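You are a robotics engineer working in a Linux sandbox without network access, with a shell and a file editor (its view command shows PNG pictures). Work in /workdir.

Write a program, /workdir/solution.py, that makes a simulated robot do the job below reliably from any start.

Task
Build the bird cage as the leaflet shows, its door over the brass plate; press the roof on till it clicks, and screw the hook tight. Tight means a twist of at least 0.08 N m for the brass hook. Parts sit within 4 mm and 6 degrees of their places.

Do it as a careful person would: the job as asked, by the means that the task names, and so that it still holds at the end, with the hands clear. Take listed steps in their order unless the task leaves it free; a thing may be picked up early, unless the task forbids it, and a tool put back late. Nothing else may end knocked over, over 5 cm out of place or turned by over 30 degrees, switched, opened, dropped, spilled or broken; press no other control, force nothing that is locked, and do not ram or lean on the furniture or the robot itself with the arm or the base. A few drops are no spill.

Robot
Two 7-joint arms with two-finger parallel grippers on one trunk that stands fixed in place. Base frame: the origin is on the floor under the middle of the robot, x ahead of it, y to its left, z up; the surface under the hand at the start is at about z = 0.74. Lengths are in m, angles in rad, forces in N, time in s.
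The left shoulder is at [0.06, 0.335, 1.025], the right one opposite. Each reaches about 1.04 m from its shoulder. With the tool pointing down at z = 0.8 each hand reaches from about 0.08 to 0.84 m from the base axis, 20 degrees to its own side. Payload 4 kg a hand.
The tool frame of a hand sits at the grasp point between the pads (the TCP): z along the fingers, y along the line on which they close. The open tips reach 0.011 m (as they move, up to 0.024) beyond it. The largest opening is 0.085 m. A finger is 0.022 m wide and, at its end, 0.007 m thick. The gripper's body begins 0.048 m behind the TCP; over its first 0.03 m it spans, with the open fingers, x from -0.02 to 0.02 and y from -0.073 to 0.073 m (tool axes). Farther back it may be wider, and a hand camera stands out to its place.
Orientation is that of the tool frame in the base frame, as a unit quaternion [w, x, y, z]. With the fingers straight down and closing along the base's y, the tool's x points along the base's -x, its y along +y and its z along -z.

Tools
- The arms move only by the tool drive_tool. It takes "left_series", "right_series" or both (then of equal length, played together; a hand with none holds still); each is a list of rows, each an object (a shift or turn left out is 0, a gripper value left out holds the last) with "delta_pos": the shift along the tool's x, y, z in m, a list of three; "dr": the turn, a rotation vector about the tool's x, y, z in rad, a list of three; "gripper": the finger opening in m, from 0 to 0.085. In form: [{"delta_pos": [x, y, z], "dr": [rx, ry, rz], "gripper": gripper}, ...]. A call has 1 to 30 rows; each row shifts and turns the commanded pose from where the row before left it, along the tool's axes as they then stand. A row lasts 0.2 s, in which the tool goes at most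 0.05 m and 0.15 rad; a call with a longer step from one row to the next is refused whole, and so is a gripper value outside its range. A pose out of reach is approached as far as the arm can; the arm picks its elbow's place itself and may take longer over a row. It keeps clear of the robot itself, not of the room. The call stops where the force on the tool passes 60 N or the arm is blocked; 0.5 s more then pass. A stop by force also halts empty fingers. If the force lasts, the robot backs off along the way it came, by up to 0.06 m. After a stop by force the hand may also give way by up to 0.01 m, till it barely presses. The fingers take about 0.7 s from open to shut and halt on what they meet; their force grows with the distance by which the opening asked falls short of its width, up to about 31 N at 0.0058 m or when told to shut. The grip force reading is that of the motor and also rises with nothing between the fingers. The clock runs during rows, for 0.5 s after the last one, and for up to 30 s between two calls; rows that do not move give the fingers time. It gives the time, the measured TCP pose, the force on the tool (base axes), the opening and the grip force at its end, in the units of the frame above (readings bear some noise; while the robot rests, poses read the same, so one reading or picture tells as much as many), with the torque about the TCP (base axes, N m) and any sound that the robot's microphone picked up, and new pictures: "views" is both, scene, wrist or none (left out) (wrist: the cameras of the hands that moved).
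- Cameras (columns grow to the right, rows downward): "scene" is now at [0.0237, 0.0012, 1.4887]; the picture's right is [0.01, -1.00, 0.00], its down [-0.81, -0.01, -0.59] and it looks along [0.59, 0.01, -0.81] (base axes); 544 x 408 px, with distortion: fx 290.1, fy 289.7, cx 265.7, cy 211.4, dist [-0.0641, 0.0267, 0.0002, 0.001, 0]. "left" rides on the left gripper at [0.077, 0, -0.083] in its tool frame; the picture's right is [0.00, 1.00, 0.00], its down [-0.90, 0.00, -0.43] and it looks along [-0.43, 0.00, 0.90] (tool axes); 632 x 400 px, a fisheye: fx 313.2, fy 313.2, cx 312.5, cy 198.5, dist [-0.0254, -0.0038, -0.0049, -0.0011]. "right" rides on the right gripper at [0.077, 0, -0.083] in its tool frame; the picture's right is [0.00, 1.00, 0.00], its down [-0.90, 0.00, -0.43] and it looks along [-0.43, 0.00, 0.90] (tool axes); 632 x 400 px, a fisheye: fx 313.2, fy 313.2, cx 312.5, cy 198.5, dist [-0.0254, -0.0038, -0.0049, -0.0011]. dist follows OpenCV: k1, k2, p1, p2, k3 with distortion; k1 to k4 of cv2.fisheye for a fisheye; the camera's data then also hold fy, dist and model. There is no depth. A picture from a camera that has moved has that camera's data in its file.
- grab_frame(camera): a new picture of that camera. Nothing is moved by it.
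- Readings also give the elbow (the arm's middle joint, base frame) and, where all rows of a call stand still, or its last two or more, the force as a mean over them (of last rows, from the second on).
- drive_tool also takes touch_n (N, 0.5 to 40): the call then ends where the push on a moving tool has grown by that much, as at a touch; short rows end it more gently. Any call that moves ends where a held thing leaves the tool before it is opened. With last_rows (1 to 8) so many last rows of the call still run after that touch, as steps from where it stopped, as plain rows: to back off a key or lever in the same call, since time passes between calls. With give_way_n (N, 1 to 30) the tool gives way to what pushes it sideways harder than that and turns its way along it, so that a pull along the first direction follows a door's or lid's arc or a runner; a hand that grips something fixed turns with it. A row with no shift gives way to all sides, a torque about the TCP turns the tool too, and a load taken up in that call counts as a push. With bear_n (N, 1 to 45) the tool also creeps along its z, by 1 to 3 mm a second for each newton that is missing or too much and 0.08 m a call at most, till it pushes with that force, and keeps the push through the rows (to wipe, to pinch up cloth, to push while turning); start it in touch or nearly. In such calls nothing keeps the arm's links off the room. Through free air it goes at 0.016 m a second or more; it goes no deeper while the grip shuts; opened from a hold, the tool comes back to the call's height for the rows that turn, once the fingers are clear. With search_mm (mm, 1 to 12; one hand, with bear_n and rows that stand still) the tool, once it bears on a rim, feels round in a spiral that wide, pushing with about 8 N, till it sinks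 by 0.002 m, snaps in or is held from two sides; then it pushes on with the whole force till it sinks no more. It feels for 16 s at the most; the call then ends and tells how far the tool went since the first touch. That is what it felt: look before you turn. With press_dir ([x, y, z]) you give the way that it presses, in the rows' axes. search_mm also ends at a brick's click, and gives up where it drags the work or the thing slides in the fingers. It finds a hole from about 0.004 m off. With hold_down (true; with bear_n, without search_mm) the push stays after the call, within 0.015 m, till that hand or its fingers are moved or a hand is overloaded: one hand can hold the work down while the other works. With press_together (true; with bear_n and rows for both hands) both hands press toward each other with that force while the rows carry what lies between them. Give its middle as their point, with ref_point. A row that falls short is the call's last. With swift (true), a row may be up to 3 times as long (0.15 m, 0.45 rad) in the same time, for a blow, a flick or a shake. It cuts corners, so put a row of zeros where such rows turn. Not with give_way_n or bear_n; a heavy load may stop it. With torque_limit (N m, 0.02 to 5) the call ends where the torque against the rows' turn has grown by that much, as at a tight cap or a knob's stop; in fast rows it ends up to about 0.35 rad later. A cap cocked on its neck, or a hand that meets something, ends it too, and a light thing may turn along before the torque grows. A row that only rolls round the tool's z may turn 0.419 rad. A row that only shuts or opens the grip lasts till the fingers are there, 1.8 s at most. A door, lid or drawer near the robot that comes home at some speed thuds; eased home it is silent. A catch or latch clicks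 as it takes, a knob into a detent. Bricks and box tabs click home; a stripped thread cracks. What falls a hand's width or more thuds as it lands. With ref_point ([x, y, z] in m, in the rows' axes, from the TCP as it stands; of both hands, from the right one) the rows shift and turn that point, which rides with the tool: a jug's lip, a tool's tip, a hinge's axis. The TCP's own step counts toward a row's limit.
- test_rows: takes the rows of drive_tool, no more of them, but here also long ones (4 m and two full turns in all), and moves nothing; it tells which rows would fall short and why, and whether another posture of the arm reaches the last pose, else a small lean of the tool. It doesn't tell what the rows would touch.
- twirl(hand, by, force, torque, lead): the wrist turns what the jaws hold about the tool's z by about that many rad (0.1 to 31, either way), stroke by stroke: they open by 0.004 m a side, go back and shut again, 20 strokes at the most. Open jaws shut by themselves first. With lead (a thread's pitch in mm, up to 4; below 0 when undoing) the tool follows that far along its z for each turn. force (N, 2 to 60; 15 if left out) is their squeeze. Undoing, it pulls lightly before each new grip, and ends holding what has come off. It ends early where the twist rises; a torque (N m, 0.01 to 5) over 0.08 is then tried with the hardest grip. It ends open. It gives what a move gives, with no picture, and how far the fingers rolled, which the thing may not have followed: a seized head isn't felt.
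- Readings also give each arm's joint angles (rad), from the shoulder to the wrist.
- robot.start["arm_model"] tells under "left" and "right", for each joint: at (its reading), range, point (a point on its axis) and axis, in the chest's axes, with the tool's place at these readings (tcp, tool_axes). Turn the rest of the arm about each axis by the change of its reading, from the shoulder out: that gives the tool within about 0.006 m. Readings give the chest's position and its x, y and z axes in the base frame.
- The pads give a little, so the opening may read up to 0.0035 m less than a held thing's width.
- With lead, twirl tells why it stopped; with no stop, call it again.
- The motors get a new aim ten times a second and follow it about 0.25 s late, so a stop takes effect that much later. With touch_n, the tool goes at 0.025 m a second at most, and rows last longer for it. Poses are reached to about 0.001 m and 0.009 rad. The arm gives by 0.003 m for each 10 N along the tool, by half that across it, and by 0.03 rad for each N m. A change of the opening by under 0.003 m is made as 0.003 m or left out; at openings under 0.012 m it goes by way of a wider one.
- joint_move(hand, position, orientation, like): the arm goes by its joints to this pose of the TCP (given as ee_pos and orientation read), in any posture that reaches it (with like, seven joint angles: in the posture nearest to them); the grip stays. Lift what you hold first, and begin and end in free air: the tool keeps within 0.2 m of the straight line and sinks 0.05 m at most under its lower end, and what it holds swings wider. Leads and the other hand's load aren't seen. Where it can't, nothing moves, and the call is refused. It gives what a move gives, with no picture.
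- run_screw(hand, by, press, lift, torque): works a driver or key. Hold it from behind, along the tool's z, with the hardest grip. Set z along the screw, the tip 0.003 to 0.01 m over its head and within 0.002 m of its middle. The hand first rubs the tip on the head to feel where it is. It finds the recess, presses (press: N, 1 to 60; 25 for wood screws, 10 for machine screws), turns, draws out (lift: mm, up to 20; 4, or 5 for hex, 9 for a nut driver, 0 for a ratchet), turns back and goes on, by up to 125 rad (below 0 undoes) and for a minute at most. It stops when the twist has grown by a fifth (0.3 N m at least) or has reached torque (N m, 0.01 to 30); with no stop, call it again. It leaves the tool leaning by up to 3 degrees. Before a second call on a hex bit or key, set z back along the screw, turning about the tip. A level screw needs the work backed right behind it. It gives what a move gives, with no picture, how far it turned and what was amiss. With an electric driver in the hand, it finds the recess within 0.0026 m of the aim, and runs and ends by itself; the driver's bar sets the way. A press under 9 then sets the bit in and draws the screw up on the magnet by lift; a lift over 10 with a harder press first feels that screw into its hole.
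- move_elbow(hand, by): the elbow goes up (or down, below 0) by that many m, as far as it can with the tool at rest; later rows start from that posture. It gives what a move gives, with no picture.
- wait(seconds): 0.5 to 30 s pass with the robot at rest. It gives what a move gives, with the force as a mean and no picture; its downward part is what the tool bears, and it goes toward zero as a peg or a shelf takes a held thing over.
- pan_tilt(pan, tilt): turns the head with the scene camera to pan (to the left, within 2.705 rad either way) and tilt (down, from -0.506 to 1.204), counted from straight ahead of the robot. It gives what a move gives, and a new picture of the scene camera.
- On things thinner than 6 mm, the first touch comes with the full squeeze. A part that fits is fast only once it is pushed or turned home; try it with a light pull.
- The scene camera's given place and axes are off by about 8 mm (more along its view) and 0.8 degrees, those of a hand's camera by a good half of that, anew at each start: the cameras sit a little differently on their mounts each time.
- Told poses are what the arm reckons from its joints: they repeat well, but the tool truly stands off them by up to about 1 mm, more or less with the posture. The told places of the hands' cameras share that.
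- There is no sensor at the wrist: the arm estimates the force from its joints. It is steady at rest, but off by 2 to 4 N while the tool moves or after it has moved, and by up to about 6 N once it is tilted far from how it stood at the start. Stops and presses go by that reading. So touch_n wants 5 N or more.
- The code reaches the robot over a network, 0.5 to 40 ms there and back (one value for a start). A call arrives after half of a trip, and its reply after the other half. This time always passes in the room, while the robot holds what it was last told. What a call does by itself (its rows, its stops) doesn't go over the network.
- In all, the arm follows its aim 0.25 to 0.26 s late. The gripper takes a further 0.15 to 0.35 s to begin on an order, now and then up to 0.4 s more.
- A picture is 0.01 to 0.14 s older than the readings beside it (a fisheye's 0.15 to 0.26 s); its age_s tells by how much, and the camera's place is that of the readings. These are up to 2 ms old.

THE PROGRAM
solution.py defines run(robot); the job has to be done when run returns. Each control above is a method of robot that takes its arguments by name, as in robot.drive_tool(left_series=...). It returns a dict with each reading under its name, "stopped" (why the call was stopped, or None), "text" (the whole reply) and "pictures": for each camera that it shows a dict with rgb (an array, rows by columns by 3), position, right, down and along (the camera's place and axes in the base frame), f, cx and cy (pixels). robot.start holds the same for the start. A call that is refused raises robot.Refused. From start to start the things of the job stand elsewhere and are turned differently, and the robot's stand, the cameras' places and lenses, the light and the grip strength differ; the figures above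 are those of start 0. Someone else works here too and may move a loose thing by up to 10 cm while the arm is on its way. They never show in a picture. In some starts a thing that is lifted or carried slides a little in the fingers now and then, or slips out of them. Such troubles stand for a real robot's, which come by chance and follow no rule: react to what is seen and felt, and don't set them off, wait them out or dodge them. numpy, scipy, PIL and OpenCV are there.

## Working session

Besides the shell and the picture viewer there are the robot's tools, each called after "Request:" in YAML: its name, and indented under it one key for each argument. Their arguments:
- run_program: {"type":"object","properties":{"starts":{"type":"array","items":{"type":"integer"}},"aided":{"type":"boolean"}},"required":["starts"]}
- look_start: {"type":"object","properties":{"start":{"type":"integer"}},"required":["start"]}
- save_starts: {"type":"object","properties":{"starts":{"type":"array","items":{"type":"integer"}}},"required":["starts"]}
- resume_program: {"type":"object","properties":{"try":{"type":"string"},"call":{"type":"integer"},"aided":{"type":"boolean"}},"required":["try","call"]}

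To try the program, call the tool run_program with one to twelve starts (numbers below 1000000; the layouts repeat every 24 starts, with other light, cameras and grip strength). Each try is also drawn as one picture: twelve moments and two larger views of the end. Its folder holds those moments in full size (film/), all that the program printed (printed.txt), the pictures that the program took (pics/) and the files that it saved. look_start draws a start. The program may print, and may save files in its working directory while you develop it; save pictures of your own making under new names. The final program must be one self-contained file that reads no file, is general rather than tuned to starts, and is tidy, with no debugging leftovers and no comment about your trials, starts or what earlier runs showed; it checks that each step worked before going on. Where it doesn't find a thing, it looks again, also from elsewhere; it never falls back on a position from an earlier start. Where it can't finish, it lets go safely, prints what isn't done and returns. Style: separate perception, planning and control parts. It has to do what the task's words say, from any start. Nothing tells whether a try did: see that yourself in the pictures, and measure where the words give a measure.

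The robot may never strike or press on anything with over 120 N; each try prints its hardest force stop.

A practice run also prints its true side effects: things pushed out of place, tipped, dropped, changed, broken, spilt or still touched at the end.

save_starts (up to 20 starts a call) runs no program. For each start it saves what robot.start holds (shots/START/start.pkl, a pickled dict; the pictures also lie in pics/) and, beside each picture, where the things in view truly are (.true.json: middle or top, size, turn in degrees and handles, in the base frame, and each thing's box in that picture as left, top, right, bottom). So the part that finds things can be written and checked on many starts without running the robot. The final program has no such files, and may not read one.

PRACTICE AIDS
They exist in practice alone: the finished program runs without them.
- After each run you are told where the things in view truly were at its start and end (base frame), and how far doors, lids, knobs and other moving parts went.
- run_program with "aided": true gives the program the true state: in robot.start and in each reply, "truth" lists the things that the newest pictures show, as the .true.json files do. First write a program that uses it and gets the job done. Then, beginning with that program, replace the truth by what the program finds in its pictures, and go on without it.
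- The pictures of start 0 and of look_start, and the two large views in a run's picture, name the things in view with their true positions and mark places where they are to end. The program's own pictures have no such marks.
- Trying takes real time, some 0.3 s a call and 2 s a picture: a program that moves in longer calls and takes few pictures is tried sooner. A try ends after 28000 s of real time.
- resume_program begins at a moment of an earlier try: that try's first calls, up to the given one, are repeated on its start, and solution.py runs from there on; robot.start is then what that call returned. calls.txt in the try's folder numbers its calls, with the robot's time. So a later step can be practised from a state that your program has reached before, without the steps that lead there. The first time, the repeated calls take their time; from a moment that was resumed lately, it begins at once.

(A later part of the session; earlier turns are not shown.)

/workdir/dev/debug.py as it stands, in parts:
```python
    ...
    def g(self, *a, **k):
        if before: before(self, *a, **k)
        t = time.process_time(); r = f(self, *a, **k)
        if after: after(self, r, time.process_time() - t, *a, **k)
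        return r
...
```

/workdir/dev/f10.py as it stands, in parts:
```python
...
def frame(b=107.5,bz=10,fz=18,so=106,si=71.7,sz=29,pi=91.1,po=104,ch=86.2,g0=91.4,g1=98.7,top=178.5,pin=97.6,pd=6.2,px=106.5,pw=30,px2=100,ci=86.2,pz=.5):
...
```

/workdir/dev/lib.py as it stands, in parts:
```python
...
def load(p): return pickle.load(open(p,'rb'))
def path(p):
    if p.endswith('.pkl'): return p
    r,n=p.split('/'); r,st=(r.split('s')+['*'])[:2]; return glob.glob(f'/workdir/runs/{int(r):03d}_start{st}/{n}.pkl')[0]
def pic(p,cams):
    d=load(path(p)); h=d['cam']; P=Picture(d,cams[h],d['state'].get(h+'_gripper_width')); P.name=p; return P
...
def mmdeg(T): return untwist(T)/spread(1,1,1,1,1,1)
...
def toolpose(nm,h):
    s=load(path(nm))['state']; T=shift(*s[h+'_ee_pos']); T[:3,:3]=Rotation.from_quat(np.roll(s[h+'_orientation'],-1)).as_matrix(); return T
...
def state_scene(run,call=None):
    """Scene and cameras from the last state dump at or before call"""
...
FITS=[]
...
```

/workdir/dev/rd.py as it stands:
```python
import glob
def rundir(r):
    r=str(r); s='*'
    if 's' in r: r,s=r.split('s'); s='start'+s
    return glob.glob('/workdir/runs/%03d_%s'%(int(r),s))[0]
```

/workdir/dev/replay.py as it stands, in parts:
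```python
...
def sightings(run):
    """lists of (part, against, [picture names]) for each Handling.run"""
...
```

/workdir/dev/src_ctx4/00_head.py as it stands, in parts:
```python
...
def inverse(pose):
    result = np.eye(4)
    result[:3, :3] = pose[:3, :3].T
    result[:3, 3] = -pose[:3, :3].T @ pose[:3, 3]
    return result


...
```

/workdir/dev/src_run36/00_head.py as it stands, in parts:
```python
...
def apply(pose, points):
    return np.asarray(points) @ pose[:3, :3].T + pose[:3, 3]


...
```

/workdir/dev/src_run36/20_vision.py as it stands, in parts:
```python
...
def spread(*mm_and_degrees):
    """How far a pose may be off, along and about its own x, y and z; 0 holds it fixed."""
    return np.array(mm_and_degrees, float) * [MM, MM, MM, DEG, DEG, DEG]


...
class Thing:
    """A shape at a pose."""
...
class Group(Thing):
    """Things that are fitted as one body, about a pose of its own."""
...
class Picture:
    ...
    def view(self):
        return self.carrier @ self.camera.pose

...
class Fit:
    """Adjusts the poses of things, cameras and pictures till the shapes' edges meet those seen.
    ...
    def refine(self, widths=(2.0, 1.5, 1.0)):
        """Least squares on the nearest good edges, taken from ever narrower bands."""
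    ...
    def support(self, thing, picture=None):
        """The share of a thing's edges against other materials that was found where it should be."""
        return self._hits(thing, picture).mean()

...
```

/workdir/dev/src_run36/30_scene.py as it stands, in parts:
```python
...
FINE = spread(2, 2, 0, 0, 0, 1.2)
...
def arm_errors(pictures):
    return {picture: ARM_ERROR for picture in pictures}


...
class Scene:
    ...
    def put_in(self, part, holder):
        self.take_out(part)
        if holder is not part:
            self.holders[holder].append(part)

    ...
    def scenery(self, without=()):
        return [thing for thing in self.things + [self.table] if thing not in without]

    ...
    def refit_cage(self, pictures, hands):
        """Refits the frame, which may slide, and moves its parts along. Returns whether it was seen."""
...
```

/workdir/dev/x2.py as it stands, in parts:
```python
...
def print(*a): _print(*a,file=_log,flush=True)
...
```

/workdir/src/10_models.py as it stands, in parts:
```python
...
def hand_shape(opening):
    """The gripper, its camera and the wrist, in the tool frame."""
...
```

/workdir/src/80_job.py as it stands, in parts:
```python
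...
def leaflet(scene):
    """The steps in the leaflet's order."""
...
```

```bash
cd /workdir; cat src/75_handling.py src/80_job.py
```

```text
# ======================================================================================
# Control: one part's way into the cage
# ======================================================================================

FLAT_SLIP = spread(3, 0.8, 3, 0.8, 2.5, 0.8)
ROUND_SLIP = spread(3, 0.8, 3, 1.2, 3, 1.2)

# seat: gives the part's goal; entry: how far above it the part first meets what receives it;
# receivers: the parts that it goes into, with their play; slip: its play in the fingers (tool axes);
# view: from where the other hand watches;
# standoff: how far beside its seat, along the seat's y, it comes down to its entry.
Step = namedtuple("Step", "part grips seat entry receivers slip view standoff", defaults=[0.0])


class Handling:
    """Takes one part to its seat with one hand, while the other one watches."""
    FASTENS = False
    SEATED = 4 * MM     # a part that stops higher than this over its seat has not gone in
    OFFSETS = [upright(x * MM, y * MM, 0, yaw) for x, y, yaw in (
        (0, 0, 0), (0, 0, 0), (0, 0.6, 0), (0, -0.6, 0), (1.2, 0, 0), (-1.2, 0, 0),
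        (0, 1.2, 0), (0, -1.2, 0), (0, 0, 0.4), (0, 0, -0.4), (0, 1.8, 0), (0, -1.8, 0))]

    def __init__(self, crew, step):
        self.crew, self.scene, self.step, self.part = crew, crew.scene, step, step.part
        near = crew.arm_for(step.part)
        far = crew.other(near)
        wide, narrow = (Route(step.part, step.seat(), step.grips._replace(opening=opening), self.scene.things)
                        for opening in (step.grips.opening, step.grips.release))
        for self.route, self.arm, giver in ((wide, near, None), (wide, far, None), (narrow, near, None),
                                            (wide, far, near), (wide, near, far)):
            self.plan = self.route.relayed(giver.side, self.arm.side) if giver else self.route.direct(self.arm.side)
            if self.plan:
                break
        else:
            raise Trouble(f"there is no way to take the {step.part.name} to its place")
        self.helper = crew.other(self.arm)
        self.lookout = []   # the helper's arc of views
        self.height = self.route.height
        self.anchors = {thing: inverse(self.scene.frame.pose) @ thing.pose for thing in step.receivers}

    def goal(self, above=0.0, beside=0.0):
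        return raised(self.step.seat() @ shift(y=beside) @ self.plan.goal_turn, above)

    @property
    def over_goal(self):
        return at_height(self.goal(beside=self.step.standoff), self.height)

    @property
    def above_seat(self):
        return self.part.pose[2, 3] - self.goal()[2, 3]

    def run(self):
        scene, part, plan = self.scene, self.part, self.plan
        if plan.relay:
            lifter, grips, grip, joints = self.helper, RELAY_GRIPS[part.shape], plan.relay.grip, plan.relay.joints
        else:
            lifter, grips, grip, joints = self.arm, self.route.grips, plan.start_turn @ plan.grip, plan.joints
        self.crew.grasp(lifter, part, grips, grip, joints)
        holder, origin = scene.company(part)[0], part.pose
        trail = way_out(lifter.side, part.shape, origin, grip, self.height)
        scene.take_out(part)
        try:
            self.lift(lifter, trail)
            if plan.relay:
                self.take_over()
            self.carry_over()
            self.insert()
        except Trouble:
            if self.put_back(lifter, trail, grips):
                scene.put_in(part, holder)
                part.pose = origin
            else:
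                scene.lose(part)
            raise
        scene.put_in(part, scene.frame)
        self.finish()

    def lift(self, arm, trail):
        low, free, high = trail
        arm.carry(self.part)
        if arm.follow(line_path(low, free, 0.01) + line_path(free, high, 0.025)):
            raise Trouble(f"the {self.part.name} could not be lifted")

    def take_over(self):
        """The other hand lifts the part and holds it out, and the working hand takes it."""
        arm, giver, part, plan, grips = self.arm, self.helper, self.part, self.plan, self.step.grips
        grip = plan.start_turn @ plan.grip
        giver.move(plan.relay.meeting @ plan.relay.grip, 0.03, 6)
        arm.travel(part.pose @ grip @ shift(z=-STAND_BY), plan.joints)
        arm.grip(grips.opening)
        for back in (0.08, BACK_OFF):
            arm.move(part.pose @ grip @ shift(z=-back), 0.02)
            if not self.scene.sight(part, giver.pose, ROUND_SLIP, [giver.look(), arm.look()], [giver.hand, arm.hand]):
                raise Trouble(f"the {part.name} is not seen in the hand")
            giver.carry(part)
        self.crew.close_on(arm, part, grips, grip)
        arm.carry(part)
        self.crew.let_go(giver, RELAY_GRIPS[part.shape].opening, 2 * BACK_OFF)
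        self.crew.park(giver)
        arm.move(lay_by(arm.side, self.over_goal @ plan.grip), 0.03, 6)

    def watch(self, hover, passing=()):
        """Brings the other hand's camera up to the seat, clear of the working arm and its load at these poses."""
        stops = [*passing, hover]
        elbows = posture(self.arm.side, stops).elbow
        if elbows is None:
            elbows = [self.arm.reading("elbow")] * len(stops)
        bodies = [body(self.arm.side, pose, elbow) for pose, elbow in zip(stops, elbows)]
        loads = [Thing("load", self.part.shape, pose @ self.arm.hold) for pose in stops if self.arm.load]
        target = self.goal(self.step.entry + 0.02)[:3, 3]
        self.lookout = self.crew.take_view(self.helper, target, self.step.view, loads, bodies)

    def carry_over(self):
        arm, grip = self.arm, self.plan.grip
        self.part.pose = self.part.pose @ self.plan.start_turn
        arm.carry(self.part)
        self.sight(against_cage=False)
        way = line_path(arm.aim, self.over_goal @ grip, 0.03, 6, self.plan.long_way)
        self.watch(self.goal(self.step.entry) @ grip, way[len(way) // 2::3] + [way[-1], self.goal() @ grip])
        if arm.bring(self.over_goal, 0.03, 6, self.plan.long_way):
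            raise Trouble(f"the {self.part.name} could not be carried to the cage")
        self.align(lambda: self.over_goal, 3 * MM)
        planned, actual = (self.route.end_cost(arm.side, way, self.plan.goal_turn) for way in (grip, inverse(arm.hold)))
        if actual > planned + 6:
            raise Trouble(f"the {self.part.name} has shifted too far in the fingers")
        if arm.sink(self.goal(self.step.entry + 0.016)[2, 3], 0.005, 9):
            raise Trouble(f"the {self.part.name} met something on its way down")

    def sight(self, against_cage=True):
        """Finds how the part sits in the fingers and, over the cage, how it stands to that."""
        pictures, hands = [self.arm.look()] + self.helper.look_along(self.lookout), [self.arm.hand]
        if against_cage and not self.scene.refit_cage(pictures, hands):
            raise Trouble("the cage is not where it was")
        for thing, place in self.anchors.items():
            thing.pose = self.scene.frame.pose @ place
        if not self.scene.sight(self.part, self.arm.pose, self.step.slip, pictures, hands,
                                self.step.receivers if against_cage else None):
            raise Trouble(f"the {self.part.name} is not seen in the hand")
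        self.arm.carry(self.part)

    def align(self, place, tolerance):
        """Looks and moves the part to place(), till none of its corners has had far to go."""
        corners = np.array([self.part.shape.low, self.part.shape.high])
        for _ in range(3):
            self.sight()
            misses = np.linalg.norm(apply(self.part.pose, corners) - apply(place(), corners), axis=1)
            self.arm.bring(place(), 0.003, 1.0, touch_n=9)
            if misses.max() < tolerance:
                return

    def insert(self):
        hover = self.step.entry + 0.005
        for offset in self.OFFSETS:
            self.align(lambda: self.goal(hover) @ offset, 3 * MM)
            if self.lower(self.goal()[2, 3], self.step.entry):
                return
            self.arm.move(raised(self.arm.aim, max(hover - self.above_seat, 3 * MM)), 0.005)
        raise Trouble(f"the {self.part.name} does not go in")

    def enter(self, z):
        """Lowers the part gently into its opening. Returns whether it went in without a touch."""
        return not self.arm.sink(z, 0.0015, 6)

    def lower(self, floor, entry):
        """Lowers the part through an opening that is entry above floor. Returns whether it came down."""
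        if self.enter(floor + max(entry - 0.008, -0.002)):
            if self.part.pose[2, 3] < floor + 0.01 or not self.arm.sink(floor + 0.005, 0.005, 10):
                self.arm.sink(floor - 0.003, 0.0015, 6)
        return self.part.pose[2, 3] < floor + self.SEATED

    def put_back(self, arm, trail, grips):
        """Takes the part back along the trail on which it was lifted. Returns whether it was let go there."""
        low, free, high = trail
        with contextlib.suppress(Trouble):
            if arm.load:
                in_hand = arm.hold if arm is self.helper else inverse(self.plan.grip)
                if np.linalg.norm((arm.pose - low)[:2, 3]) > 0.01:
                    arm.move(raised(arm.aim, max(high[2, 3] - arm.aim[2, 3], 0)), 0.01)
                    arm.bring(high @ in_hand, 0.03, 6, self.plan.long_way and gap(arm.aim, high)[1] > 60)
                floor = (low @ in_hand)[2, 3]
                for aside in (0, 0.8, -0.8, 1.6, -1.6, 2.4, -2.4, 0):
                    arm.bring(free @ in_hand @ shift(y=aside * MM), 0.025)
                    arm.sink(floor - 2 * MM, 0.003, 6)
                    if self.part.pose[2, 3] < floor + 5 * MM:
                        break
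                self.crew.let_go(arm, grips.release)
                return True
        return False

    def finish(self):
        self.crew.let_go(self.arm, self.step.grips.release)
        self.check(self.goal)

    def check(self, place):
        """Looks whether the part, which has been let go, stands at place()."""
        part, fault = self.part, Setback if self.FASTENS else Trouble
        pictures, hands = [self.arm.look()] + self.helper.look_along(self.lookout[:1]), [self.arm.hand]
        self.scene.refit_cage(pictures, hands)
        if not self.scene.sight(part, part.pose, spread(2, 2, 2, 1.5, 1.5, 1.5), pictures, hands, {}):
            if not self.FASTENS:
                self.scene.lose(part)
            raise fault(f"the {part.name} is not seen in its place")
        distance, degrees = gap(part.pose, place())
        if distance > 4 * MM or degrees > 6:
            raise fault(f"the {part.name} is {distance / MM:.0f} mm and {degrees:.0f} degrees off its place")


class PegHandling(Handling):
    """Also feels for the opening when a round part lands on its rim."""
    PRESS = 4

    def enter(self, z):
        if not super().enter(z) and self.above_seat > 1.2 * MM:
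            self.arm.feel(self.PRESS, 3)
        return True


class RoofHandling(Handling):
    """Also presses the roof on till it clicks."""
    FASTENS = True
    SEATED = 6 * MM
    HARDEST_PRESS = 48

    def finish(self):
        arm, clicks = self.arm, self.crew.rig.clicks
        touch, idle = arm.aim, arm.push
        for _ in range(16):
            stopped = arm.move(raised(arm.aim, -1.5 * MM))
            if stopped or self.crew.rig.clicks > clicks or arm.push - idle > self.HARDEST_PRESS:
                break
        arm.move(at_height(arm.aim, min(touch[2, 3], arm.pose[2, 3])), 0.003)
        if self.crew.rig.clicks == clicks:
            self.crew.let_go(arm, self.step.grips.release)
            self.scene.take_out(self.part)
            raise Trouble("the roof did not click")
        super().finish()


class HookHandling(PegHandling):
    """Also screws the hook down from the top of the thread, which is its seat."""
    FASTENS = True
    SEATED = 2.7 * MM
    PRESS = 8
    TORQUE = 0.18

    def finish(self):
        arm = self.arm
        arm.grip(self.step.grips.opening)
        arm.move(levelled(self.part.pose) @ self.plan.grip, 0.002, 1.0)
        self.crew.park(self.helper)
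        for _ in range(10):
            turned, stopped = arm.twirl(15, self.TORQUE, THREAD_PITCH / MM)
            tight, empty = stopped and turned < 1, arm.opening < self.step.grips.width
            if tight or empty:
                break
        self.crew.let_go(arm, Arm.WIDE)
        if empty:
            self.scene.lose(self.part)
            raise Trouble("the hook came off its stud")
        self.watch(arm.aim)
        self.part.shape, self.part.pose = COLLAR, self.goal(-THREAD)
        self.check(lambda: self.goal(-THREAD))
        if not tight:
            raise Setback("the hook did not come tight")


# ======================================================================================
# Control: the job
# ======================================================================================

IN_GROOVES = spread(0.7, 0.4, 0.3, 0.15, 0.1, 0.15)


def leaflet(scene):
    """The steps in the leaflet's order."""
    frame = scene.frame

    def grille_step(part, facing):
        view = View(-12, 28, 0.26, -50) if facing % 180 else View(-75, 35, 0.26, 50)
        return Step(part, GRILLE_GRIPS, lambda: grille_seat(frame.pose, facing), POST_TOP - SILL, {}, FLAT_SLIP, view)

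    def cup_step(part, ring):
        return Step(part, CUP_GRIPS, lambda: scene.back.pose @ shift(ring[0] * MM, ring[1] * MM, 0.072),
                    0.011, {scene.back: IN_GROOVES}, ROUND_SLIP, View(-45, 50, 0.24), 0.006)

    return [
        Step(scene.pan, PAN_GRIPS, lambda: frame.pose @ shift(z=RECESS), SILL - RECESS, {},
             spread(3, 1, 3, 2, 2, 0.5), View(-45, 55, 0.32)),
        grille_step(scene.sides[0], 90), grille_step(scene.sides[1], -90), grille_step(scene.back, 180),
        *map(cup_step, scene.cups, RINGS),
        Step(scene.perch, PERCH_GRIPS, lambda: frame.pose @ turn("z", 90) @ shift(z=SILL + 0.076), 0.014,
             {side: IN_GROOVES for side in scene.sides}, spread(3, 0.8, 2, 0.2, 2.5, 0.5), View(-15, 40, 0.26)),
        grille_step(scene.front, 0),
        Step(scene.door, DOOR_GRIPS, lambda: scene.front.pose @ shift(0, -0.006, 0.016) @ turn("x", 1), 0.055,
             {scene.front: IN_GROOVES}, ROUND_SLIP, View(-60, 35, 0.2), -0.012),
        Step(scene.roof, ROOF_GRIPS, lambda: frame.pose @ shift(z=POST_TOP), PIN_TOP - POST_TOP, {},
             spread(3, 1, 3, 1.5, 2.5, 2), View(-45, 35, 0.3)),
        Step(scene.hook, HOOK_GRIPS, lambda: scene.roof.pose @ shift(z=HUB_TOP + THREAD), STUD_TOP - HUB_TOP - THREAD,
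             {scene.roof: spread(0.7, 0.7, 0.5, 0.2, 0.2, 0.3)}, spread(3, 0.8, 2, 1.5, 2.5, 4), View(-40, 15, 0.19)),
    ]


class Job:
    """Works through the leaflet, looking round and trying again when a step goes wrong."""
    TRIES = 6

    def __init__(self, robot):
        self.crew = Crew(robot)
        self.scene = self.crew.scene
        self.steps = leaflet(self.scene)    # those still to do
        self.rack_home = None

    def run(self):
        crew, scene = self.crew, self.scene
        crew.clear_hands()
        self.persist(crew.survey)
        while self.steps:
            step = self.steps[0]
            self.persist(lambda: self.install(step), step.part)
            self.steps.pop(0)
            print(f"The {step.part.name} is in place.")
            if step.part is scene.back:
                self.persist(self.return_rack, scene.rack)
        crew.park()

    def persist(self, action, subject=None):
        for attempt in range(self.TRIES):
            try:
                if attempt and subject:
                    self.crew.find_again(subject)
                return action()
            except Trouble as trouble:
                print(f"Trouble: {trouble}.")
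                if isinstance(trouble, Setback) or any(arm.load for arm in self.crew.arms.values()):
                    raise
        raise Setback("too many tries")

    def install(self, step):
        scene = self.scene
        if step.part is not scene.front and step.part in scene.holders[scene.rack]:
            self.fetch_rack(step)
        if step.part is scene.hook and tilt_of(scene.hook.pose) > 45:
            PegHandling(self.crew, step._replace(grips=LYING_HOOK_GRIPS)).run()
            scene.take_out(scene.hook)      # it now stands on its stud, to be taken anew from above
        kind = {CUP: PegHandling, ROOF: RoofHandling, HOOK: HookHandling}.get(step.part.shape, Handling)
        kind(self.crew, step).run()

    def fetch_rack(self, step):
        """Moves the rack if this grille is out of easy reach; if it can, so that the next ones are in reach too."""
        scene, side = self.scene, self.crew.arm_for(self.scene.rack).side
        plan = Route(step.part, step.seat(), step.grips, scene.things).direct(side)
        if plan is None or plan.cost > 18:
            seats = [(later.part, later.seat()) for later in self.steps
                     if later.part in scene.holders[scene.rack] and later.part is not scene.front]
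            others = scene.scenery(scene.company(scene.rack) + [scene.table])
            for count in range(len(seats), 0, -1):
                if self.drag_rack(reach_price(side, scene.rack, dict(seats[:count]), others)):
                    break

    def return_rack(self):
        if self.rack_home is None:
            return
        for _ in range(3):
            distance, degrees = gap(self.scene.rack.pose, self.rack_home)
            if (distance < 0.02 and degrees < 12) or not self.drag_rack(home_price(self.rack_home)):
                break
        distance, degrees = gap(self.scene.rack.pose, self.rack_home)
        if distance > 0.045 or degrees > 27:
            print("Not done: the grille rack is not back where it stood.")

    def drag_rack(self, price):
        """Draws the rack by its front grille to the place that price likes best. Returns whether there is one."""
        crew, scene = self.crew, self.scene
        rack, front, arm = scene.rack, scene.front, crew.arm_for(scene.rack)
        riders = scene.company(rack)
        stops = plan_drag(arm.side, rack, front, scene.scenery(riders + [scene.table]), price)
        if stops is None:
            return False
        grip, joints = plan_handle_grip(arm.side, stops, inverse(rack.pose) @ levelled(front.pose))
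        crew.grasp(arm, front, GRILLE_GRIPS, grip, joints)
        if self.rack_home is None:
            self.rack_home = rack.pose
        group = Group(riders, rack.pose)
        hold = inverse(rack.pose) @ arm.aim
        arm.follow([pose @ hold for pose in path_through([rack.pose] + stops[1:], 0.008, 2.5)])
        group.pose = at_height(levelled(arm.pose @ inverse(hold)), TABLE_Z)
        group.commit()
        crew.let_go(arm, GRILLE_GRIPS.release)
        crew.rise(arm)
        crew.locate(arm, rack, ROUGH)
        return True

    def give_up(self):
        """Sets down what is still held, takes the hands away and tells what is left."""
        print("Not done: " + (", ".join(step.part.name for step in self.steps) or "parking the hands") + ".")
        for arm in self.crew.arms.values():
            with contextlib.suppress(Trouble):
                if arm.load:
                    arm.sink(TABLE_Z, 0.005, 6)
                    self.crew.let_go(arm, min(arm.opening + 0.01, Arm.WIDE))
            with contextlib.suppress(Trouble):
                self.crew.park(arm)
        if self.scene.front in self.scene.holders[self.scene.rack] and not any(arm.load for arm in self.crew.arms.values()):
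            with contextlib.suppress(Trouble):
                self.return_rack()
                self.crew.park()


def run(robot):
    job = Job(robot)
    try:
        job.run()
    except Trouble:
        job.give_up()
    else:
        print("The cage is built, the roof has clicked and the hook is tight.")
```

```bash
cd /workdir/dev; cat recheck.py; cat replay.py; cat debug.py; cat lib.py | head -80
```

```text
"""recheck.py RUN STARTS PART: replays the checks"""
from replay import *
for st in sys.argv[2].split(','):
    run=f'{sys.argv[1]}s{st}'
    for c in sightings(run):
        if re.search(sys.argv[3],c['part']) and 'check' in c:
            s,cams=state_scene(run,c['call']); by={t.name:t for t in s.things}; part=by[c['part']]; s.put_in(part,s.frame)
            step=[x for x in leaflet(s) if x.part is part][0]
            Ps=[pic(f'{run}/{n}',cams) for n in c['check']]; d=load(path(Ps[0].name))
            for t in s.things: t.pose=d['things'][t.name]
            tool=toolpose(Ps[0].name,c['side']); hand=[Thing('hand',hand_shape(round(d['state'][c['side']+'_gripper_width'],3)),tool)]
            s.refit_cage(Ps,hand); del FITS[:]
            ok=s.sight(part,part.pose,spread(2,2,2,1.5,1.5,1.5),Ps,hand,{})
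            pl=min((step.seat()@turn('z',y) for y in step.grips.turns),key=lambda p:gap(p,part.pose)[1])
            print(run,c['part'],ok,mmdeg(inverse(pl)@part.pose).round(1),'%.1f'%(gap(pl,part.pose)[0]/MM),' '.join('/'.join('%.2f'%f.support(f.targets[0],P) for P in Ps) for f in FITS))
"""replay.py RUN STARTS PART-REGEX: replays the in-hand sightings"""
from lib import *
import re
def sightings(run):
    """lists of (part, against, [picture names]) for each Handling.run"""
    out=[];cur=None;pics=[]
    for l in open(rundir(run)+'/log.txt'):
        m=re.match(r'== (\w+) ([a-z ]+?) (left|right) cost',l)
        if m: cur=dict(part=m[2],side=m[3],seq=[],call=None); out.append(cur); pics=[]
        m=re.match(r'\s+#(\d+) (p\d+) (\w+) (\w+) ',l)
        if m and cur:
            cur['call']=cur['call'] or int(m[1])
            if m[4] in('carry_over','insert'): pics.append(m[2])
            if m[4]=='check': cur.setdefault('check',[]).append(m[2])
        if cur and l.strip().startswith('HOLD'): cur['seq'].append((pics,l.strip())); pics=[]
        if cur and l.strip().startswith(('LOWERED','CHECK')): cur['seq'].append((None,l.strip()))
    return [c for c in out if c['seq']]
def replay(run,c,verbose=True):
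    s,cams=state_scene(run,c['call']); by={t.name:t for t in s.things}; part=by[c['part']]; s.take_out(part)
    step=[x for x in leaflet(s) if x.part is part][0]; hold=None; res=[]; memo={}
    for names,line in c['seq']:
        if names is None:
            if verbose: print('      ',line)
            continue
        Ps=[pic(f'{run}/{n}',cams) for n in names]; d=load(path(Ps[0].name))
        for t in s.things: t.pose=d['things'][t.name]
        tool=toolpose(Ps[0].name,c['side'])
        if hold is None: hold=hold0=inverse(tool)@part.pose; anchors={t:inverse(s.frame.pose)@t.pose for t in step.receivers}
        part.pose=tool@hold; hand=[Thing('hand',hand_shape(round(d['state'][c['side']+'_gripper_width'],3)),tool)]
        against=len(Ps)>1; n0=len(FITS)
        if against: s.refit_cage(Ps,hand)
        for t,p in anchors.items(): t.pose=s.frame.pose@p
        ok=SIGHT(s,step,part,tool,Ps,hand,against,memo)
        hold=inverse(tool)@part.pose; sup=[f for f in FITS[n0:] if isinstance(f.targets[0],Group)]
        foot=apply(inverse(hold0)@hold,(0,0,part.shape.low[2]))-(0,0,part.shape.low[2])
        six=mmdeg(inverse(hold0)@hold); res.append(np.r_[foot/MM,six[3:]])
        if verbose: print('  ',names[0],ok,'foot',(foot/MM).round(1),'rot',six[3:].round(1),' '.join('/'.join('%.2f'%f.support(f.targets[0],P) for P in Ps) for f in sup))
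        del FITS[:]
    return np.array(res)
def SIGHT(s,step,part,tool,Ps,hand,against,memo):
    return s.sight(part,tool,step.slip,Ps,hand,step.receivers if against else None)
if __name__=='__main__':
    if len(sys.argv)>4: exec(open(sys.argv[4]).read())
    for st in sys.argv[2].split(','):
        run=f'{sys.argv[1]}s{st}'
        for c in sightings(run):
            if re.search(sys.argv[3],c['part']): print(run,c['part'],c['side']); replay(run,c)


# ---------------------------------------------------------------- development only
import pickle, time, sys, traceback
np.set_printoptions(suppress=True, precision=2, linewidth=200)
_log = open('log.txt', 'w')
def log(*a): print(*a, file=_log, flush=True)
def mmdeg(T): return untwist(T) / spread(1, 1, 1, 1, 1, 1)
def xyzyaw(T): return 'None' if T is None else '(%.4f %.4f %.4f y%.2f t%.2f)' % (*T[:3, 3], yaw_of(T), tilt_of(T))
_KN = {'time', 'chest position', 'chest axes', 'head pan, tilt', 'truth'}
DEV = {'calls': 0, 'pics': 0, 'truth': {}, 'tag': '', 'things': None}
_call = Rig.call
def _dev_call(self, control, tries=1, **a):
    DEV['calls'] += 1
    try: r = _call(self, control, **a)
    except Trouble as e: log('   REFUSED', e, {k: np.round(v, 3) for k, v in a.items() if k in ('position', 'orientation', 'like')}); r = e
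    if isinstance(r, Trouble):
        if tries > 1: return _dev_call(self, control, tries - 1, **a)
        raise r
    extra = [l for l in r['text'].split('\n') if l.split(':')[0] not in _KN and not l.startswith(('left_', 'right_', 'picture')) and 'joints allow' not in l]
    if control == 'grab_frame':
        cam = a['camera']; d = dict(r['pictures'][cam]); d['cam'] = cam; d['truth'] = r.get('truth'); d['tag'] = DEV['tag']
        d['state'] = {k: v for k, v in self.readings.items() if k not in ('pictures', 'arm_model', 'truth')}
        if DEV['things']: d['things'] = {t.name: t.pose for t in DEV['things']}
        name = 'p%03d' % DEV['pics']; DEV['pics'] += 1; DEV['last'] = d
        pickle.dump(d, open(name + '.pkl', 'wb')); log('  #%d' % DEV['calls'], name, cam, DEV['tag'])
    elif control != 'wait':
        for h in ('left', 'right'):
            if a.get('hand') == h or h + '_series' in a:
                opts = {k: v for k, v in a.items() if k not in ('hand', 'position', 'orientation', 'like') and 'series' not in k}
                log('  #%d' % DEV['calls'], h[0], control[:5], len(a.get(h + '_series', [])), opts or '', r[h + '_ee_pos'], 'F', r[h + '_contact_force'], r[h + '_torque'], 'w', r[h + '_gripper_width'],
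                    'q', np.array(r[h + '_joint angles']), 'ey %.2f' % r[h + '_elbow'][1], 't', r['time'])
    if extra and control != 'grab_frame': log('      >>', ' | '.join(extra)[:400])
    return r
Rig.call = _dev_call
def snap(arm, tag):
    DEV['tag'] = tag; p = arm.look(); DEV['tag'] = ''; return p
def _wrap(cls, name, before=None, after=None):
    f = getattr(cls, name)
    def g(self, *a, **k):
        if before: before(self, *a, **k)
        t = time.process_time(); r = f(self, *a, **k)
        if after: after(self, r, time.process_time() - t, *a, **k)
        return r
    setattr(cls, name, g)
def _fit_done(fit, r, t, *a, **k):
    if DEV.get('quiet'): return
    out = []
    for item, six in zip(fit.free, (fit.state * fit.scale).reshape(-1, 6)):
        if not isinstance(item, Picture): out.append('%s %s' % (item.name, np.round(six / spread(1, 1, 1, 1, 1, 1), 1)))
    sup = ' '.join('%s:' % th.name + '/'.join('%.2f' % fit.support(th, p) for p in fit.pictures) for th in fit.targets)
    log('     FIT', sup, '|', ' '.join(out), 'n', sum(len(t.points) for t in fit.traces))
    ims = []
    for P in fit.pictures:
        im = P.data['rgb']; im = np.clip(im * min(2.0, 110 / np.median(im)), 0, 255).astype(np.uint8); im = cv2.resize(im, None, fx=2, fy=2, interpolation=cv2.INTER_CUBIC)
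        for tr, f in zip(fit.traces, fit.found):
            if tr.picture is P:
                for p, ok in zip((P.project(apply(tr.thing.pose, tr.points))[0] + .5) * 2 - .5, f): cv2.circle(im, (int(p[0] * 16), int(p[1] * 16)), 16, (0, 255, 0) if ok else (255, 0, 0), -1, cv2.LINE_AA, 4)
        ims.append(im[::-1, ::-1] if P.data['down'][2] > 0 else im)
    DEV['fits'] = DEV.get('fits', 0) + 1
    if len({i.shape for i in ims}) == 1: cv2.imwrite('f%03d_p%03d.jpg' % (DEV['fits'], DEV['pics'] - 1), np.vstack(ims)[:, :, ::-1])
_wrap(Fit, 'refine', after=_fit_done)
for _n in ('run', 'lift', 'take_over', 'carry_over', 'insert', 'put_back', 'check'):
    _wrap(Handling, _n, before=lambda self, *a, _n=_n, **k: (log('==', _n, self.part.name, '%s cost %.1f %s' % (self.arm.side, self.plan.cost, 'RELAY' if self.plan.relay else '') if _n == 'run' else ''), DEV.update(tag=_n + ' ' + self.part.name)))
_wrap(Job, 'install', before=lambda self, step: dump(self))
_wrap(Job, 'drag_rack', before=lambda self, *a: (log('== drag', xyzyaw(self.scene.rack.pose)), DEV.update(tag='drag')), after=lambda self, r, t, *a: log('     DRAGGED', r, xyzyaw(self.scene.rack.pose)))
_wrap(Crew, 'look_around', before=lambda self, *a: (log('== look_around'), DEV.update(tag='around')))
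_wrap(Crew, 'find_again', before=lambda self, *a: (dump(DEV['job']), log('== find_again'), DEV.update(tag='again')))
_wrap(Crew, 'look_about', before=lambda self, *a: (log('== look_about', *a), DEV.update(tag='about')))
_wrap(Scene, 'find_fallen', before=lambda *a: DEV.update(quiet=True), after=lambda self, r, t, thing, pics: (DEV.update(quiet=False), log('     FALLEN', thing.name, r, apply(thing.pose, thing.shape.middle).round(3).tolist(), xyzyaw(thing.pose), self.company(thing)[0].name, '%.1fs' % t)))
_wrap(Scene, 'find', before=lambda *a: DEV.update(quiet=True), after=lambda self, r, t, thing, pics: (DEV.update(quiet=False), log('     FIND', thing.name, len(r), xyzyaw(thing.pose), '%.1fs' % t)))
_wrap(Arm, 'bring', before=lambda self, place, step, *a, **k: log('     BRING', np.round(mmdeg(inverse(place) @ self.load.pose), 2)) if step < 0.01 else 0)
_wrap(Handling, 'sight', after=lambda self, r, t, *a, **k: log('     HOLD', np.round(mmdeg(self.arm.hold @ self.plan.grip), 1), '%.1fs' % t))
_wrap(Route, 'end_cost', after=lambda self, r, t, *a: log('     ENDCOST %.1f' % r) if DEV['tag'].startswith('carry_over') else 0)
_wrap(Handling, 'lower', after=lambda self, r, t, *a, **k: log('     LOWERED', r, np.round(mmdeg(inverse(self.goal()) @ self.part.pose), 2)))
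_wrap(Handling, 'check', after=lambda self, r, t, place: log('     CHECK', self.part.name, np.round(mmdeg(inverse(place()) @ self.part.pose), 2), xyzyaw(self.part.pose)))
_wrap(Job, '__init__', after=lambda self, r, t, robot: DEV.update(things=self.scene.things, job=self))
def _trouble(self, *a): Exception.__init__(self, *a); log('TROUBLE', *a, '#%d' % DEV['calls'])
Trouble.__init__ = _trouble
def dump(job):
    s = job.scene
    st = {'poses': {t.name: t.pose for t in s.things}, 'holders': {h.name: [p.name for p in ps] for h, ps in s.holders.items()}, 'cams': {k: a.camera.pose for k, a in job.crew.arms.items()},
          'grey': {k: a.camera.grey for k, a in job.crew.arms.items()}, 'back': {k: a.way_back for k, a in job.crew.arms.items()}, 'fallen': {t.name: p for t, p in s.fallen.items()}, 'rack_home': job.rack_home, 'left': len(job.steps)}
    pickle.dump(st, open('state_%03d.pkl' % DEV['calls'], 'wb'))
def restore(job, st):
    s = job.scene; by = {t.name: t for t in s.things}; A = lambda p: None if p is None else np.array(p)
    for n, p in st['poses'].items(): by[n].pose = A(p)
    s.holders = {by[h]: [by[p] for p in ps] for h, ps in st['holders'].items()}
    for k, p in st['cams'].items(): job.crew.arms[k].camera.pose = A(p); job.crew.arms[k].way_back = A(st['back'][k]); job.crew.arms[k].camera.grey = np.array(st['grey'][k], np.float32)
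    s.fallen = {by[n]: A(p) for n, p in st.get('fallen', {}).items()}
    job.rack_home = A(st['rack_home']); job.steps = job.steps[len(job.steps) - st['left']:]
import glob,pickle,sys,os
for _f in sorted(glob.glob('/workdir/src/*.py')): exec(compile(open(_f).read(),_f,'exec'))
np.set_printoptions(suppress=True,precision=2,linewidth=170)
def load(p): return pickle.load(open(p,'rb'))
def path(p):
    if p.endswith('.pkl'): return p
    r,n=p.split('/'); r,st=(r.split('s')+['*'])[:2]; return glob.glob(f'/workdir/runs/{int(r):03d}_start{st}/{n}.pkl')[0]
def pic(p,cams):
    d=load(path(p)); h=d['cam']; P=Picture(d,cams[h],d['state'].get(h+'_gripper_width')); P.name=p; return P
def save(p,im): cv2.imwrite(p,np.ascontiguousarray(im[:,:,::-1]))
def sheet(ims,n=3,p='/workdir/pics/v.png'):
    H=max(i.shape[0] for i in ims);W=max(i.shape[1] for i in ims)
    ims=[np.pad(i,((0,H-i.shape[0]+2),(0,W-i.shape[1]+2),(0,0))) for i in ims]
    while len(ims)%n: ims.append(ims[0]*0)
    save(p,np.vstack([np.hstack(ims[i:i+n]) for i in range(0,len(ims),n)]))
def overlay(fit,P,s=2,crop=None,size=None,only=None):
    tr=[(t,f) for t,f in zip(fit.traces,fit.found) if t.picture is P]
    im=P.data['rgb']; g=min(2.0,110/np.median(im)); im=np.clip(im*g,0,255).astype(np.uint8)
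    x0=y0=0
    if crop:
        px=np.vstack([t.pixels for t,f in tr if only is None or t.thing in only] or [np.array([[0,0],[631,399]])]); lo=np.maximum(px.min(0)-12,0).astype(int); hi=(px.max(0)+12).astype(int)
        x0,y0=lo; im=im[y0:hi[1],x0:hi[0]]; s=min(size/max(im.shape[:2]),6)
    im=cv2.resize(im,None,fx=s,fy=s,interpolation=cv2.INTER_CUBIC)
    for t,f in tr:
        px=(P.project(apply(t.thing.pose,t.points))[0]-(x0,y0)+0.5)*s-0.5
        for p,ok in zip(px,f): cv2.circle(im,(int(p[0]*16),int(p[1]*16)),16,(0,255,0) if ok else (255,0,0),-1,cv2.LINE_AA,4)
    return im[::-1,::-1].copy() if P.pads is not None else im
def mmdeg(T): return untwist(T)/spread(1,1,1,1,1,1)
def grid(P,T,w,h,px=500,step=10,o2=(0,0),plane='xy',off=0,label='',gain=None):
    """rectified view of a plane of pose T (mm)"""
    res=w/px; U,V=np.meshgrid(o2[0]-w/2+np.arange(px)*res,o2[1]+h/2-np.arange(int(h/res))*res)
    L=np.full(U.shape+(3,),float(off)); L[...,'xyz'.index(plane[0])]=U; L[...,'xyz'.index(plane[1])]=V
    im=P.sample(P.project(apply(T,L*MM))[0]); im=np.clip(im*(gain or min(2.5,120/np.median(im))),0,255).astype(np.uint8); H=im.shape[0]
    us=np.arange(np.ceil((o2[0]-w/2)/step),(o2[0]+w/2)/step)*step; vs=np.arange(np.ceil((o2[1]-h/2)/step),(o2[1]+h/2)/step)*step
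    k=max(1,int(np.ceil(30*res/step)))
    for u in us:
        X=int(round((u-o2[0]+w/2)/res))
        if round(u/step)%k==0: cv2.putText(im,'%d'%u,(X-10,H-4),0,0.36,(255,255,0),1)
        for v in vs: cv2.drawMarker(im,(X,int(round((h/2-(v-o2[1]))/res))),(0,255,255),cv2.MARKER_CROSS,4,1)
    for v in vs: cv2.putText(im,'%d'%v,(1,int(round((h/2-(v-o2[1]))/res))+4),0,0.36,(255,255,0),1)
    cv2.putText(im,label,(40,14),0,0.5,(255,255,255),1)
    return im

from scipy.spatial import cKDTree
def dimfit(pics,items,scenery,free,fingers=False,rounds=4,widths=(2.0,1.5,1.0),sig=2.0,fixed=(),show=True):
    """items: list of (things, builder, dims dict). Fits dims with poses."""
    targets=[t for th,_,_ in items for t in th]
    fit=Fit(pics,targets,scenery,free,fingers)
    keys=[(i,k) for i,(_,_,d) in enumerate(items) for k in d if k not in fixed]
    d0={ik:items[ik[0]][2][ik[1]] for ik in keys}
    for r in range(rounds):
        for th,b,d in items:
            s=b(**d)
            for t in th: t.shape=s
        band=widths if r<rounds-2 else (1.0,0.8,0.7)
        fit._trace(fit.targets,math.ceil(3*band[0]))
        pert={ik:items[ik[0]][1](**{**items[ik[0]][2],ik[1]:items[ik[0]][2][ik[1]]+1e-5}) for ik in keys}
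        JD=[]
        for tr in fit.traces:
            J=np.zeros((len(tr.points),len(keys)))
            if tr.thing in targets:
                eye=apply(inverse(tr.thing.pose),tr.picture.view[:3,3]); E=tr.thing.shape.edges(eye)[0]
                idx=cKDTree(E).query(tr.points)[1]; g=tr.linearise()[2]@tr.thing.pose[:3,:3]
                for j,ik in enumerate(keys):
                    if tr.thing in items[ik[0]][0]:
                        E2=pert[ik].edges(eye)[0]
                        if len(E2)!=len(E): continue
                        J[:,j]=(((E2-E)[idx]/1e-5)*g).sum(1)
            JD.append(J)
        JD=np.vstack(JD)*sig
        ev=np.vstack([t.evidence for t in fit.traces]); pl=np.vstack([t.places for t in fit.traces])
        x0=np.array([(items[i][2][k]-d0[i,k])/sig for i,k in keys]); x=x0.copy(); n=len(fit.state)
        for w in np.repeat(band,2):
            off,rows=fit._linearise(); off=off+JD@(x-x0); A=np.c_[rows,JD]
            ms=pl-off[:,None]; W=ev*np.exp(-0.5*(ms/w)**2); best=np.arange(len(A)),W.argmax(1); m,wt=ms[best],W[best]
            H=A.T@(A*wt[:,None])+np.eye(A.shape[1]); st=np.r_[fit.state,x]; st=st+np.linalg.solve(H,A.T@(wt*m)-st)
            fit._set(st[:n]); x=st[n:]
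        for (i,k),v in zip(keys,x): items[i][2][k]=d0[i,k]+v*sig
    sd=np.sqrt(np.diag(np.linalg.inv(H)))[n:]*sig
    for th,b,d in items:
```

```bash
cd /workdir/dev; OMP_NUM_THREADS=1 timeout 560 python3 recheck.py 36 24,25,26,35 back
```

```text
36s24 back grille True [-0.3 -2.4  2.5 -0.7 -0.  -0.1] 3.4 0.72/0.78
36s25 back grille True [-1.4 -2.7  2.7 -0.6 -0.1 -0.6] 4.1 0.77/0.75
36s25 back grille True [ 0.6 -0.3  0.4 -0.   0.1  0.1] 0.8 0.80/0.82
36s26 back grille True [-0.8 -2.6  3.2 -0.5 -0.4 -0.5] 4.2 0.81/0.77
36s35 back grille True [-0.3 -2.5  2.5 -0.3 -0.4 -0.9] 3.6 0.70/0.69
```

```bash
cd /workdir/dev; cat > rc2.py <<'EOF'
from replay import *
for st in sys.argv[2].split(','):
    run=f'{sys.argv[1]}s{st}'
    for c in sightings(run):
        if re.search(sys.argv[3],c['part']) and 'check' in c:
            s,cams=state_scene(run,c['call']); by={t.name:t for t in s.things}; part=by[c['part']]; s.put_in(part,s.frame)
            step=[x for x in leaflet(s) if x.part is part][0]
            Ps=[pic(f'{run}/{n}',cams) for n in c['check']]; d=load(path(Ps[0].name))
            for t in s.things: t.pose=d['things'][t.name]
            tool=toolpose(Ps[0].name,c['side']); hand=[Thing('hand',hand_shape(round(d['state'][c['side']+'_gripper_width'],3)),tool)]
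            f0=s.frame.pose; s.refit_cage(Ps,hand); del FITS[:]
            seat=step.seat()
            print(run,c['part'],'frame moved',mmdeg(inverse(f0)@s.frame.pose).round(1),'prior',mmdeg(inverse(seat)@part.pose).round(1), 'eyes',[apply(inverse(seat),P.view[:3,3]).round(3) for P in Ps])
            p0=part.pose
            for name,start in (('prior',p0),('seat',seat)):
                for search in (True,False):
                    for P in Ps: P.pose=np.eye(4)
                    part.pose=start; g=Group([part],start)
                    f=Fit(Ps,[g,s.frame],s.scenery([part])+hand,{g:spread(2,2,2,1.5,1.5,1.5),s.frame:0*FINE,**arm_errors(Ps)})
                    if search: f.search()
                    f.refine()
                    print('   ',name,search,mmdeg(inverse(seat)@g.pose).round(1),[round(f.support(g,P),2) for P in Ps],[mmdeg(P.pose).round(1)[:3] for P in Ps])
EOF
OMP_NUM_THREADS=1 timeout 560 python3 rc2.py 36 24,25,26,35,28 back
```

```text
36s24 back grille frame moved [-2.4 -0.2  0.   0.   0.   0.3] prior [ 0.7 -0.6  0.7 -0.1 -0.1  0. ] eyes [array([0.03, 0.  , 0.28]), array([-0.09,  0.18,  0.31])]
    prior True [ 0.2 -1.3  1.4 -0.2  0.  -0.1] [np.float64(0.77), np.float64(0.79)] [array([ 0.4, -0.2,  0.4]), array([ 0.2,  0.8, -0.7])]
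    prior False [ 0.2 -1.3  1.4 -0.2  0.  -0.1] [np.float64(0.81), np.float64(0.8)] [array([ 0.4, -0.2,  0.4]), array([ 0.2,  0.8, -0.7])]
    seat True [ 0.2 -1.2  1.2 -0.2  0.  -0.1] [np.float64(0.79), np.float64(0.79)] [array([ 0.4, -0.1,  0.3]), array([ 0.3,  0.9, -0.6])]
    seat False [ 0.1 -1.2  1.1 -0.2  0.  -0.1] [np.float64(0.79), np.float64(0.81)] [array([ 0.4, -0.1,  0.3]), array([ 0.3,  0.9, -0.6])]
36s25 back grille frame moved [-2.3 -0.7  0.   0.   0.   0.6] prior [ 0.4 -0.1  0.3  0.1  0.1  0.1] eyes [array([0.06, 0.  , 0.28]), array([-0.09,  0.19,  0.32])]
    prior True [-1.4 -2.6  2.5 -0.5 -0.1 -0.6] [np.float64(0.78), np.float64(0.75)] [array([-0. ,  0.1, -0.1]), array([-0. ,  0.1,  0.3])]
    prior False [-1.6 -2.6  2.4 -0.5 -0.  -0.7] [np.float64(0.79), np.float64(0.76)] [array([-0. ,  0.1, -0.1]), array([-0. ,  0.1,  0.3])]
    seat True [-1.5 -2.6  2.4 -0.5 -0.1 -0.7] [np.float64(0.78), np.float64(0.75)] [array([-0. ,  0.1, -0.1]), array([0. , 0.1, 0.3])]
    seat False [-1.7 -2.6  2.3 -0.4  0.  -0.8] [np.float64(0.78), np.float64(0.78)] [array([ 0. ,  0.1, -0.1]), array([0. , 0.1, 0.3])]
36s25 back grille frame moved [ 0.3  0.4  0.   0.   0.  -0.2] prior [-0.2 -0.4  0.6  0.1  0.1  0.1] eyes [array([-0.07, -0.  ,  0.29]), array([0.09, 0.2 , 0.32])]
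    prior True [ 0.6 -0.3  0.4 -0.   0.   0.1] [np.float64(0.82), np.float64(0.81)] [array([-0.1,  0.8, -0.1]), array([-0.2, -0.5, -0.5])]
    prior False [ 0.6 -0.3  0.4 -0.   0.1  0.1] [np.float64(0.81), np.float64(0.81)] [array([-0.1,  0.8, -0.1]), array([-0.2, -0.5, -0.5])]
    seat True [ 0.6 -0.3  0.3 -0.   0.   0.1] [np.float64(0.82), np.float64(0.81)] [array([-0.1,  0.8, -0.1]), array([-0.2, -0.5, -0.4])]
    seat False [ 0.6 -0.3  0.3 -0.   0.   0.1] [np.float64(0.82), np.float64(0.83)] [array([-0.1,  0.8, -0.1]), array([-0.2, -0.5, -0.5])]
36s26 back grille frame moved [-2.1 -0.2  0.   0.   0.   0.4] prior [-0.4 -0.6  1.3 -0.2 -0.  -0.1] eyes [array([ 0.04, -0.  ,  0.29]), array([-0.09,  0.19,  0.31])]
    prior True [-0.9 -2.5  2.9 -0.4 -0.4 -0.5] [np.float64(0.79), np.float64(0.78)] [array([ 0.3, -0.3, -0. ]), array([-0. ,  0.1,  0.4])]
    prior False [-0.9 -2.5  3.  -0.4 -0.4 -0.5] [np.float64(0.79), np.float64(0.79)] [array([ 0.3, -0.3,  0. ]), array([-0.1,  0.1,  0.4])]
    seat True [-0.8 -2.5  2.8 -0.4 -0.4 -0.5] [np.float64(0.79), np.float64(0.79)] [array([ 0.3, -0.3, -0. ]), array([-0. ,  0.2,  0.5])]
    seat False [-1.  -2.4  2.7 -0.4 -0.4 -0.5] [np.float64(0.79), np.float64(0.8)] [array([ 0.3, -0.3, -0. ]), array([0.1, 0.2, 0.4])]
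36s35 back grille frame moved [-2.6 -1.1  0.   0.   0.   0.7] prior [-0.1 -0.1  0.8 -0.  -0.1 -0.2] eyes [array([ 0.07, -0.01,  0.29]), array([-0.09,  0.19,  0.32])]
    prior True [-0.4 -2.4  2.3 -0.3 -0.3 -0.9] [np.float64(0.71), np.float64(0.71)] [array([ 0.3,  0. , -0.1]), array([-0.2,  0.1,  0.2])]
    prior False [-0.4 -2.4  2.3 -0.3 -0.4 -0.9] [np.float64(0.71), np.float64(0.71)] [array([ 0.3,  0. , -0.1]), array([-0.2,  0.1,  0.2])]
    seat True [-0.4 -2.3  2.2 -0.3 -0.3 -0.9] [np.float64(0.7), np.float64(0.71)] [array([ 0.3,  0. , -0.1]), array([-0.2,  0.1,  0.2])]
    seat False [-0.4 -2.4  2.2 -0.3 -0.3 -0.9] [np.float64(0.71), np.float64(0.7)] [array([ 0.3,  0. , -0.1]), array([-0.2,  0.1,  0.3])]
36s28 back grille frame moved [-0.3 -0.6  0.   0.   0.   0.1] prior [-0.1 -0.2  0.4 -0.   0.   0.3] eyes [array([0.06, 0.  , 0.27]), array([-0.08,  0.19,  0.32])]
    prior True [ 0.5 -0.1  0.   0.1 -0.1  0.2] [np.float64(0.69), np.float64(0.87)] [array([-0.4,  0.3, -0. ]), array([ 0.2,  0.1, -0.4])]
    prior False [ 0.5 -0.1  0.   0.1 -0.1  0.2] [np.float64(0.69), np.float64(0.86)] [array([-0.4,  0.3, -0. ]), array([ 0.2,  0.1, -0.4])]
    seat True [ 0.5 -0.1 -0.   0.1 -0.1  0.2] [np.float64(0.71), np.float64(0.87)] [array([-0.4,  0.3, -0. ]), array([ 0.2,  0.1, -0.4])]
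    seat False [ 0.5 -0.1 -0.   0.1 -0.1  0.2] [np.float64(0.7), np.float64(0.87)] [array([-0.4,  0.3, -0. ]), array([ 0.2,  0.1, -0.4])]
```

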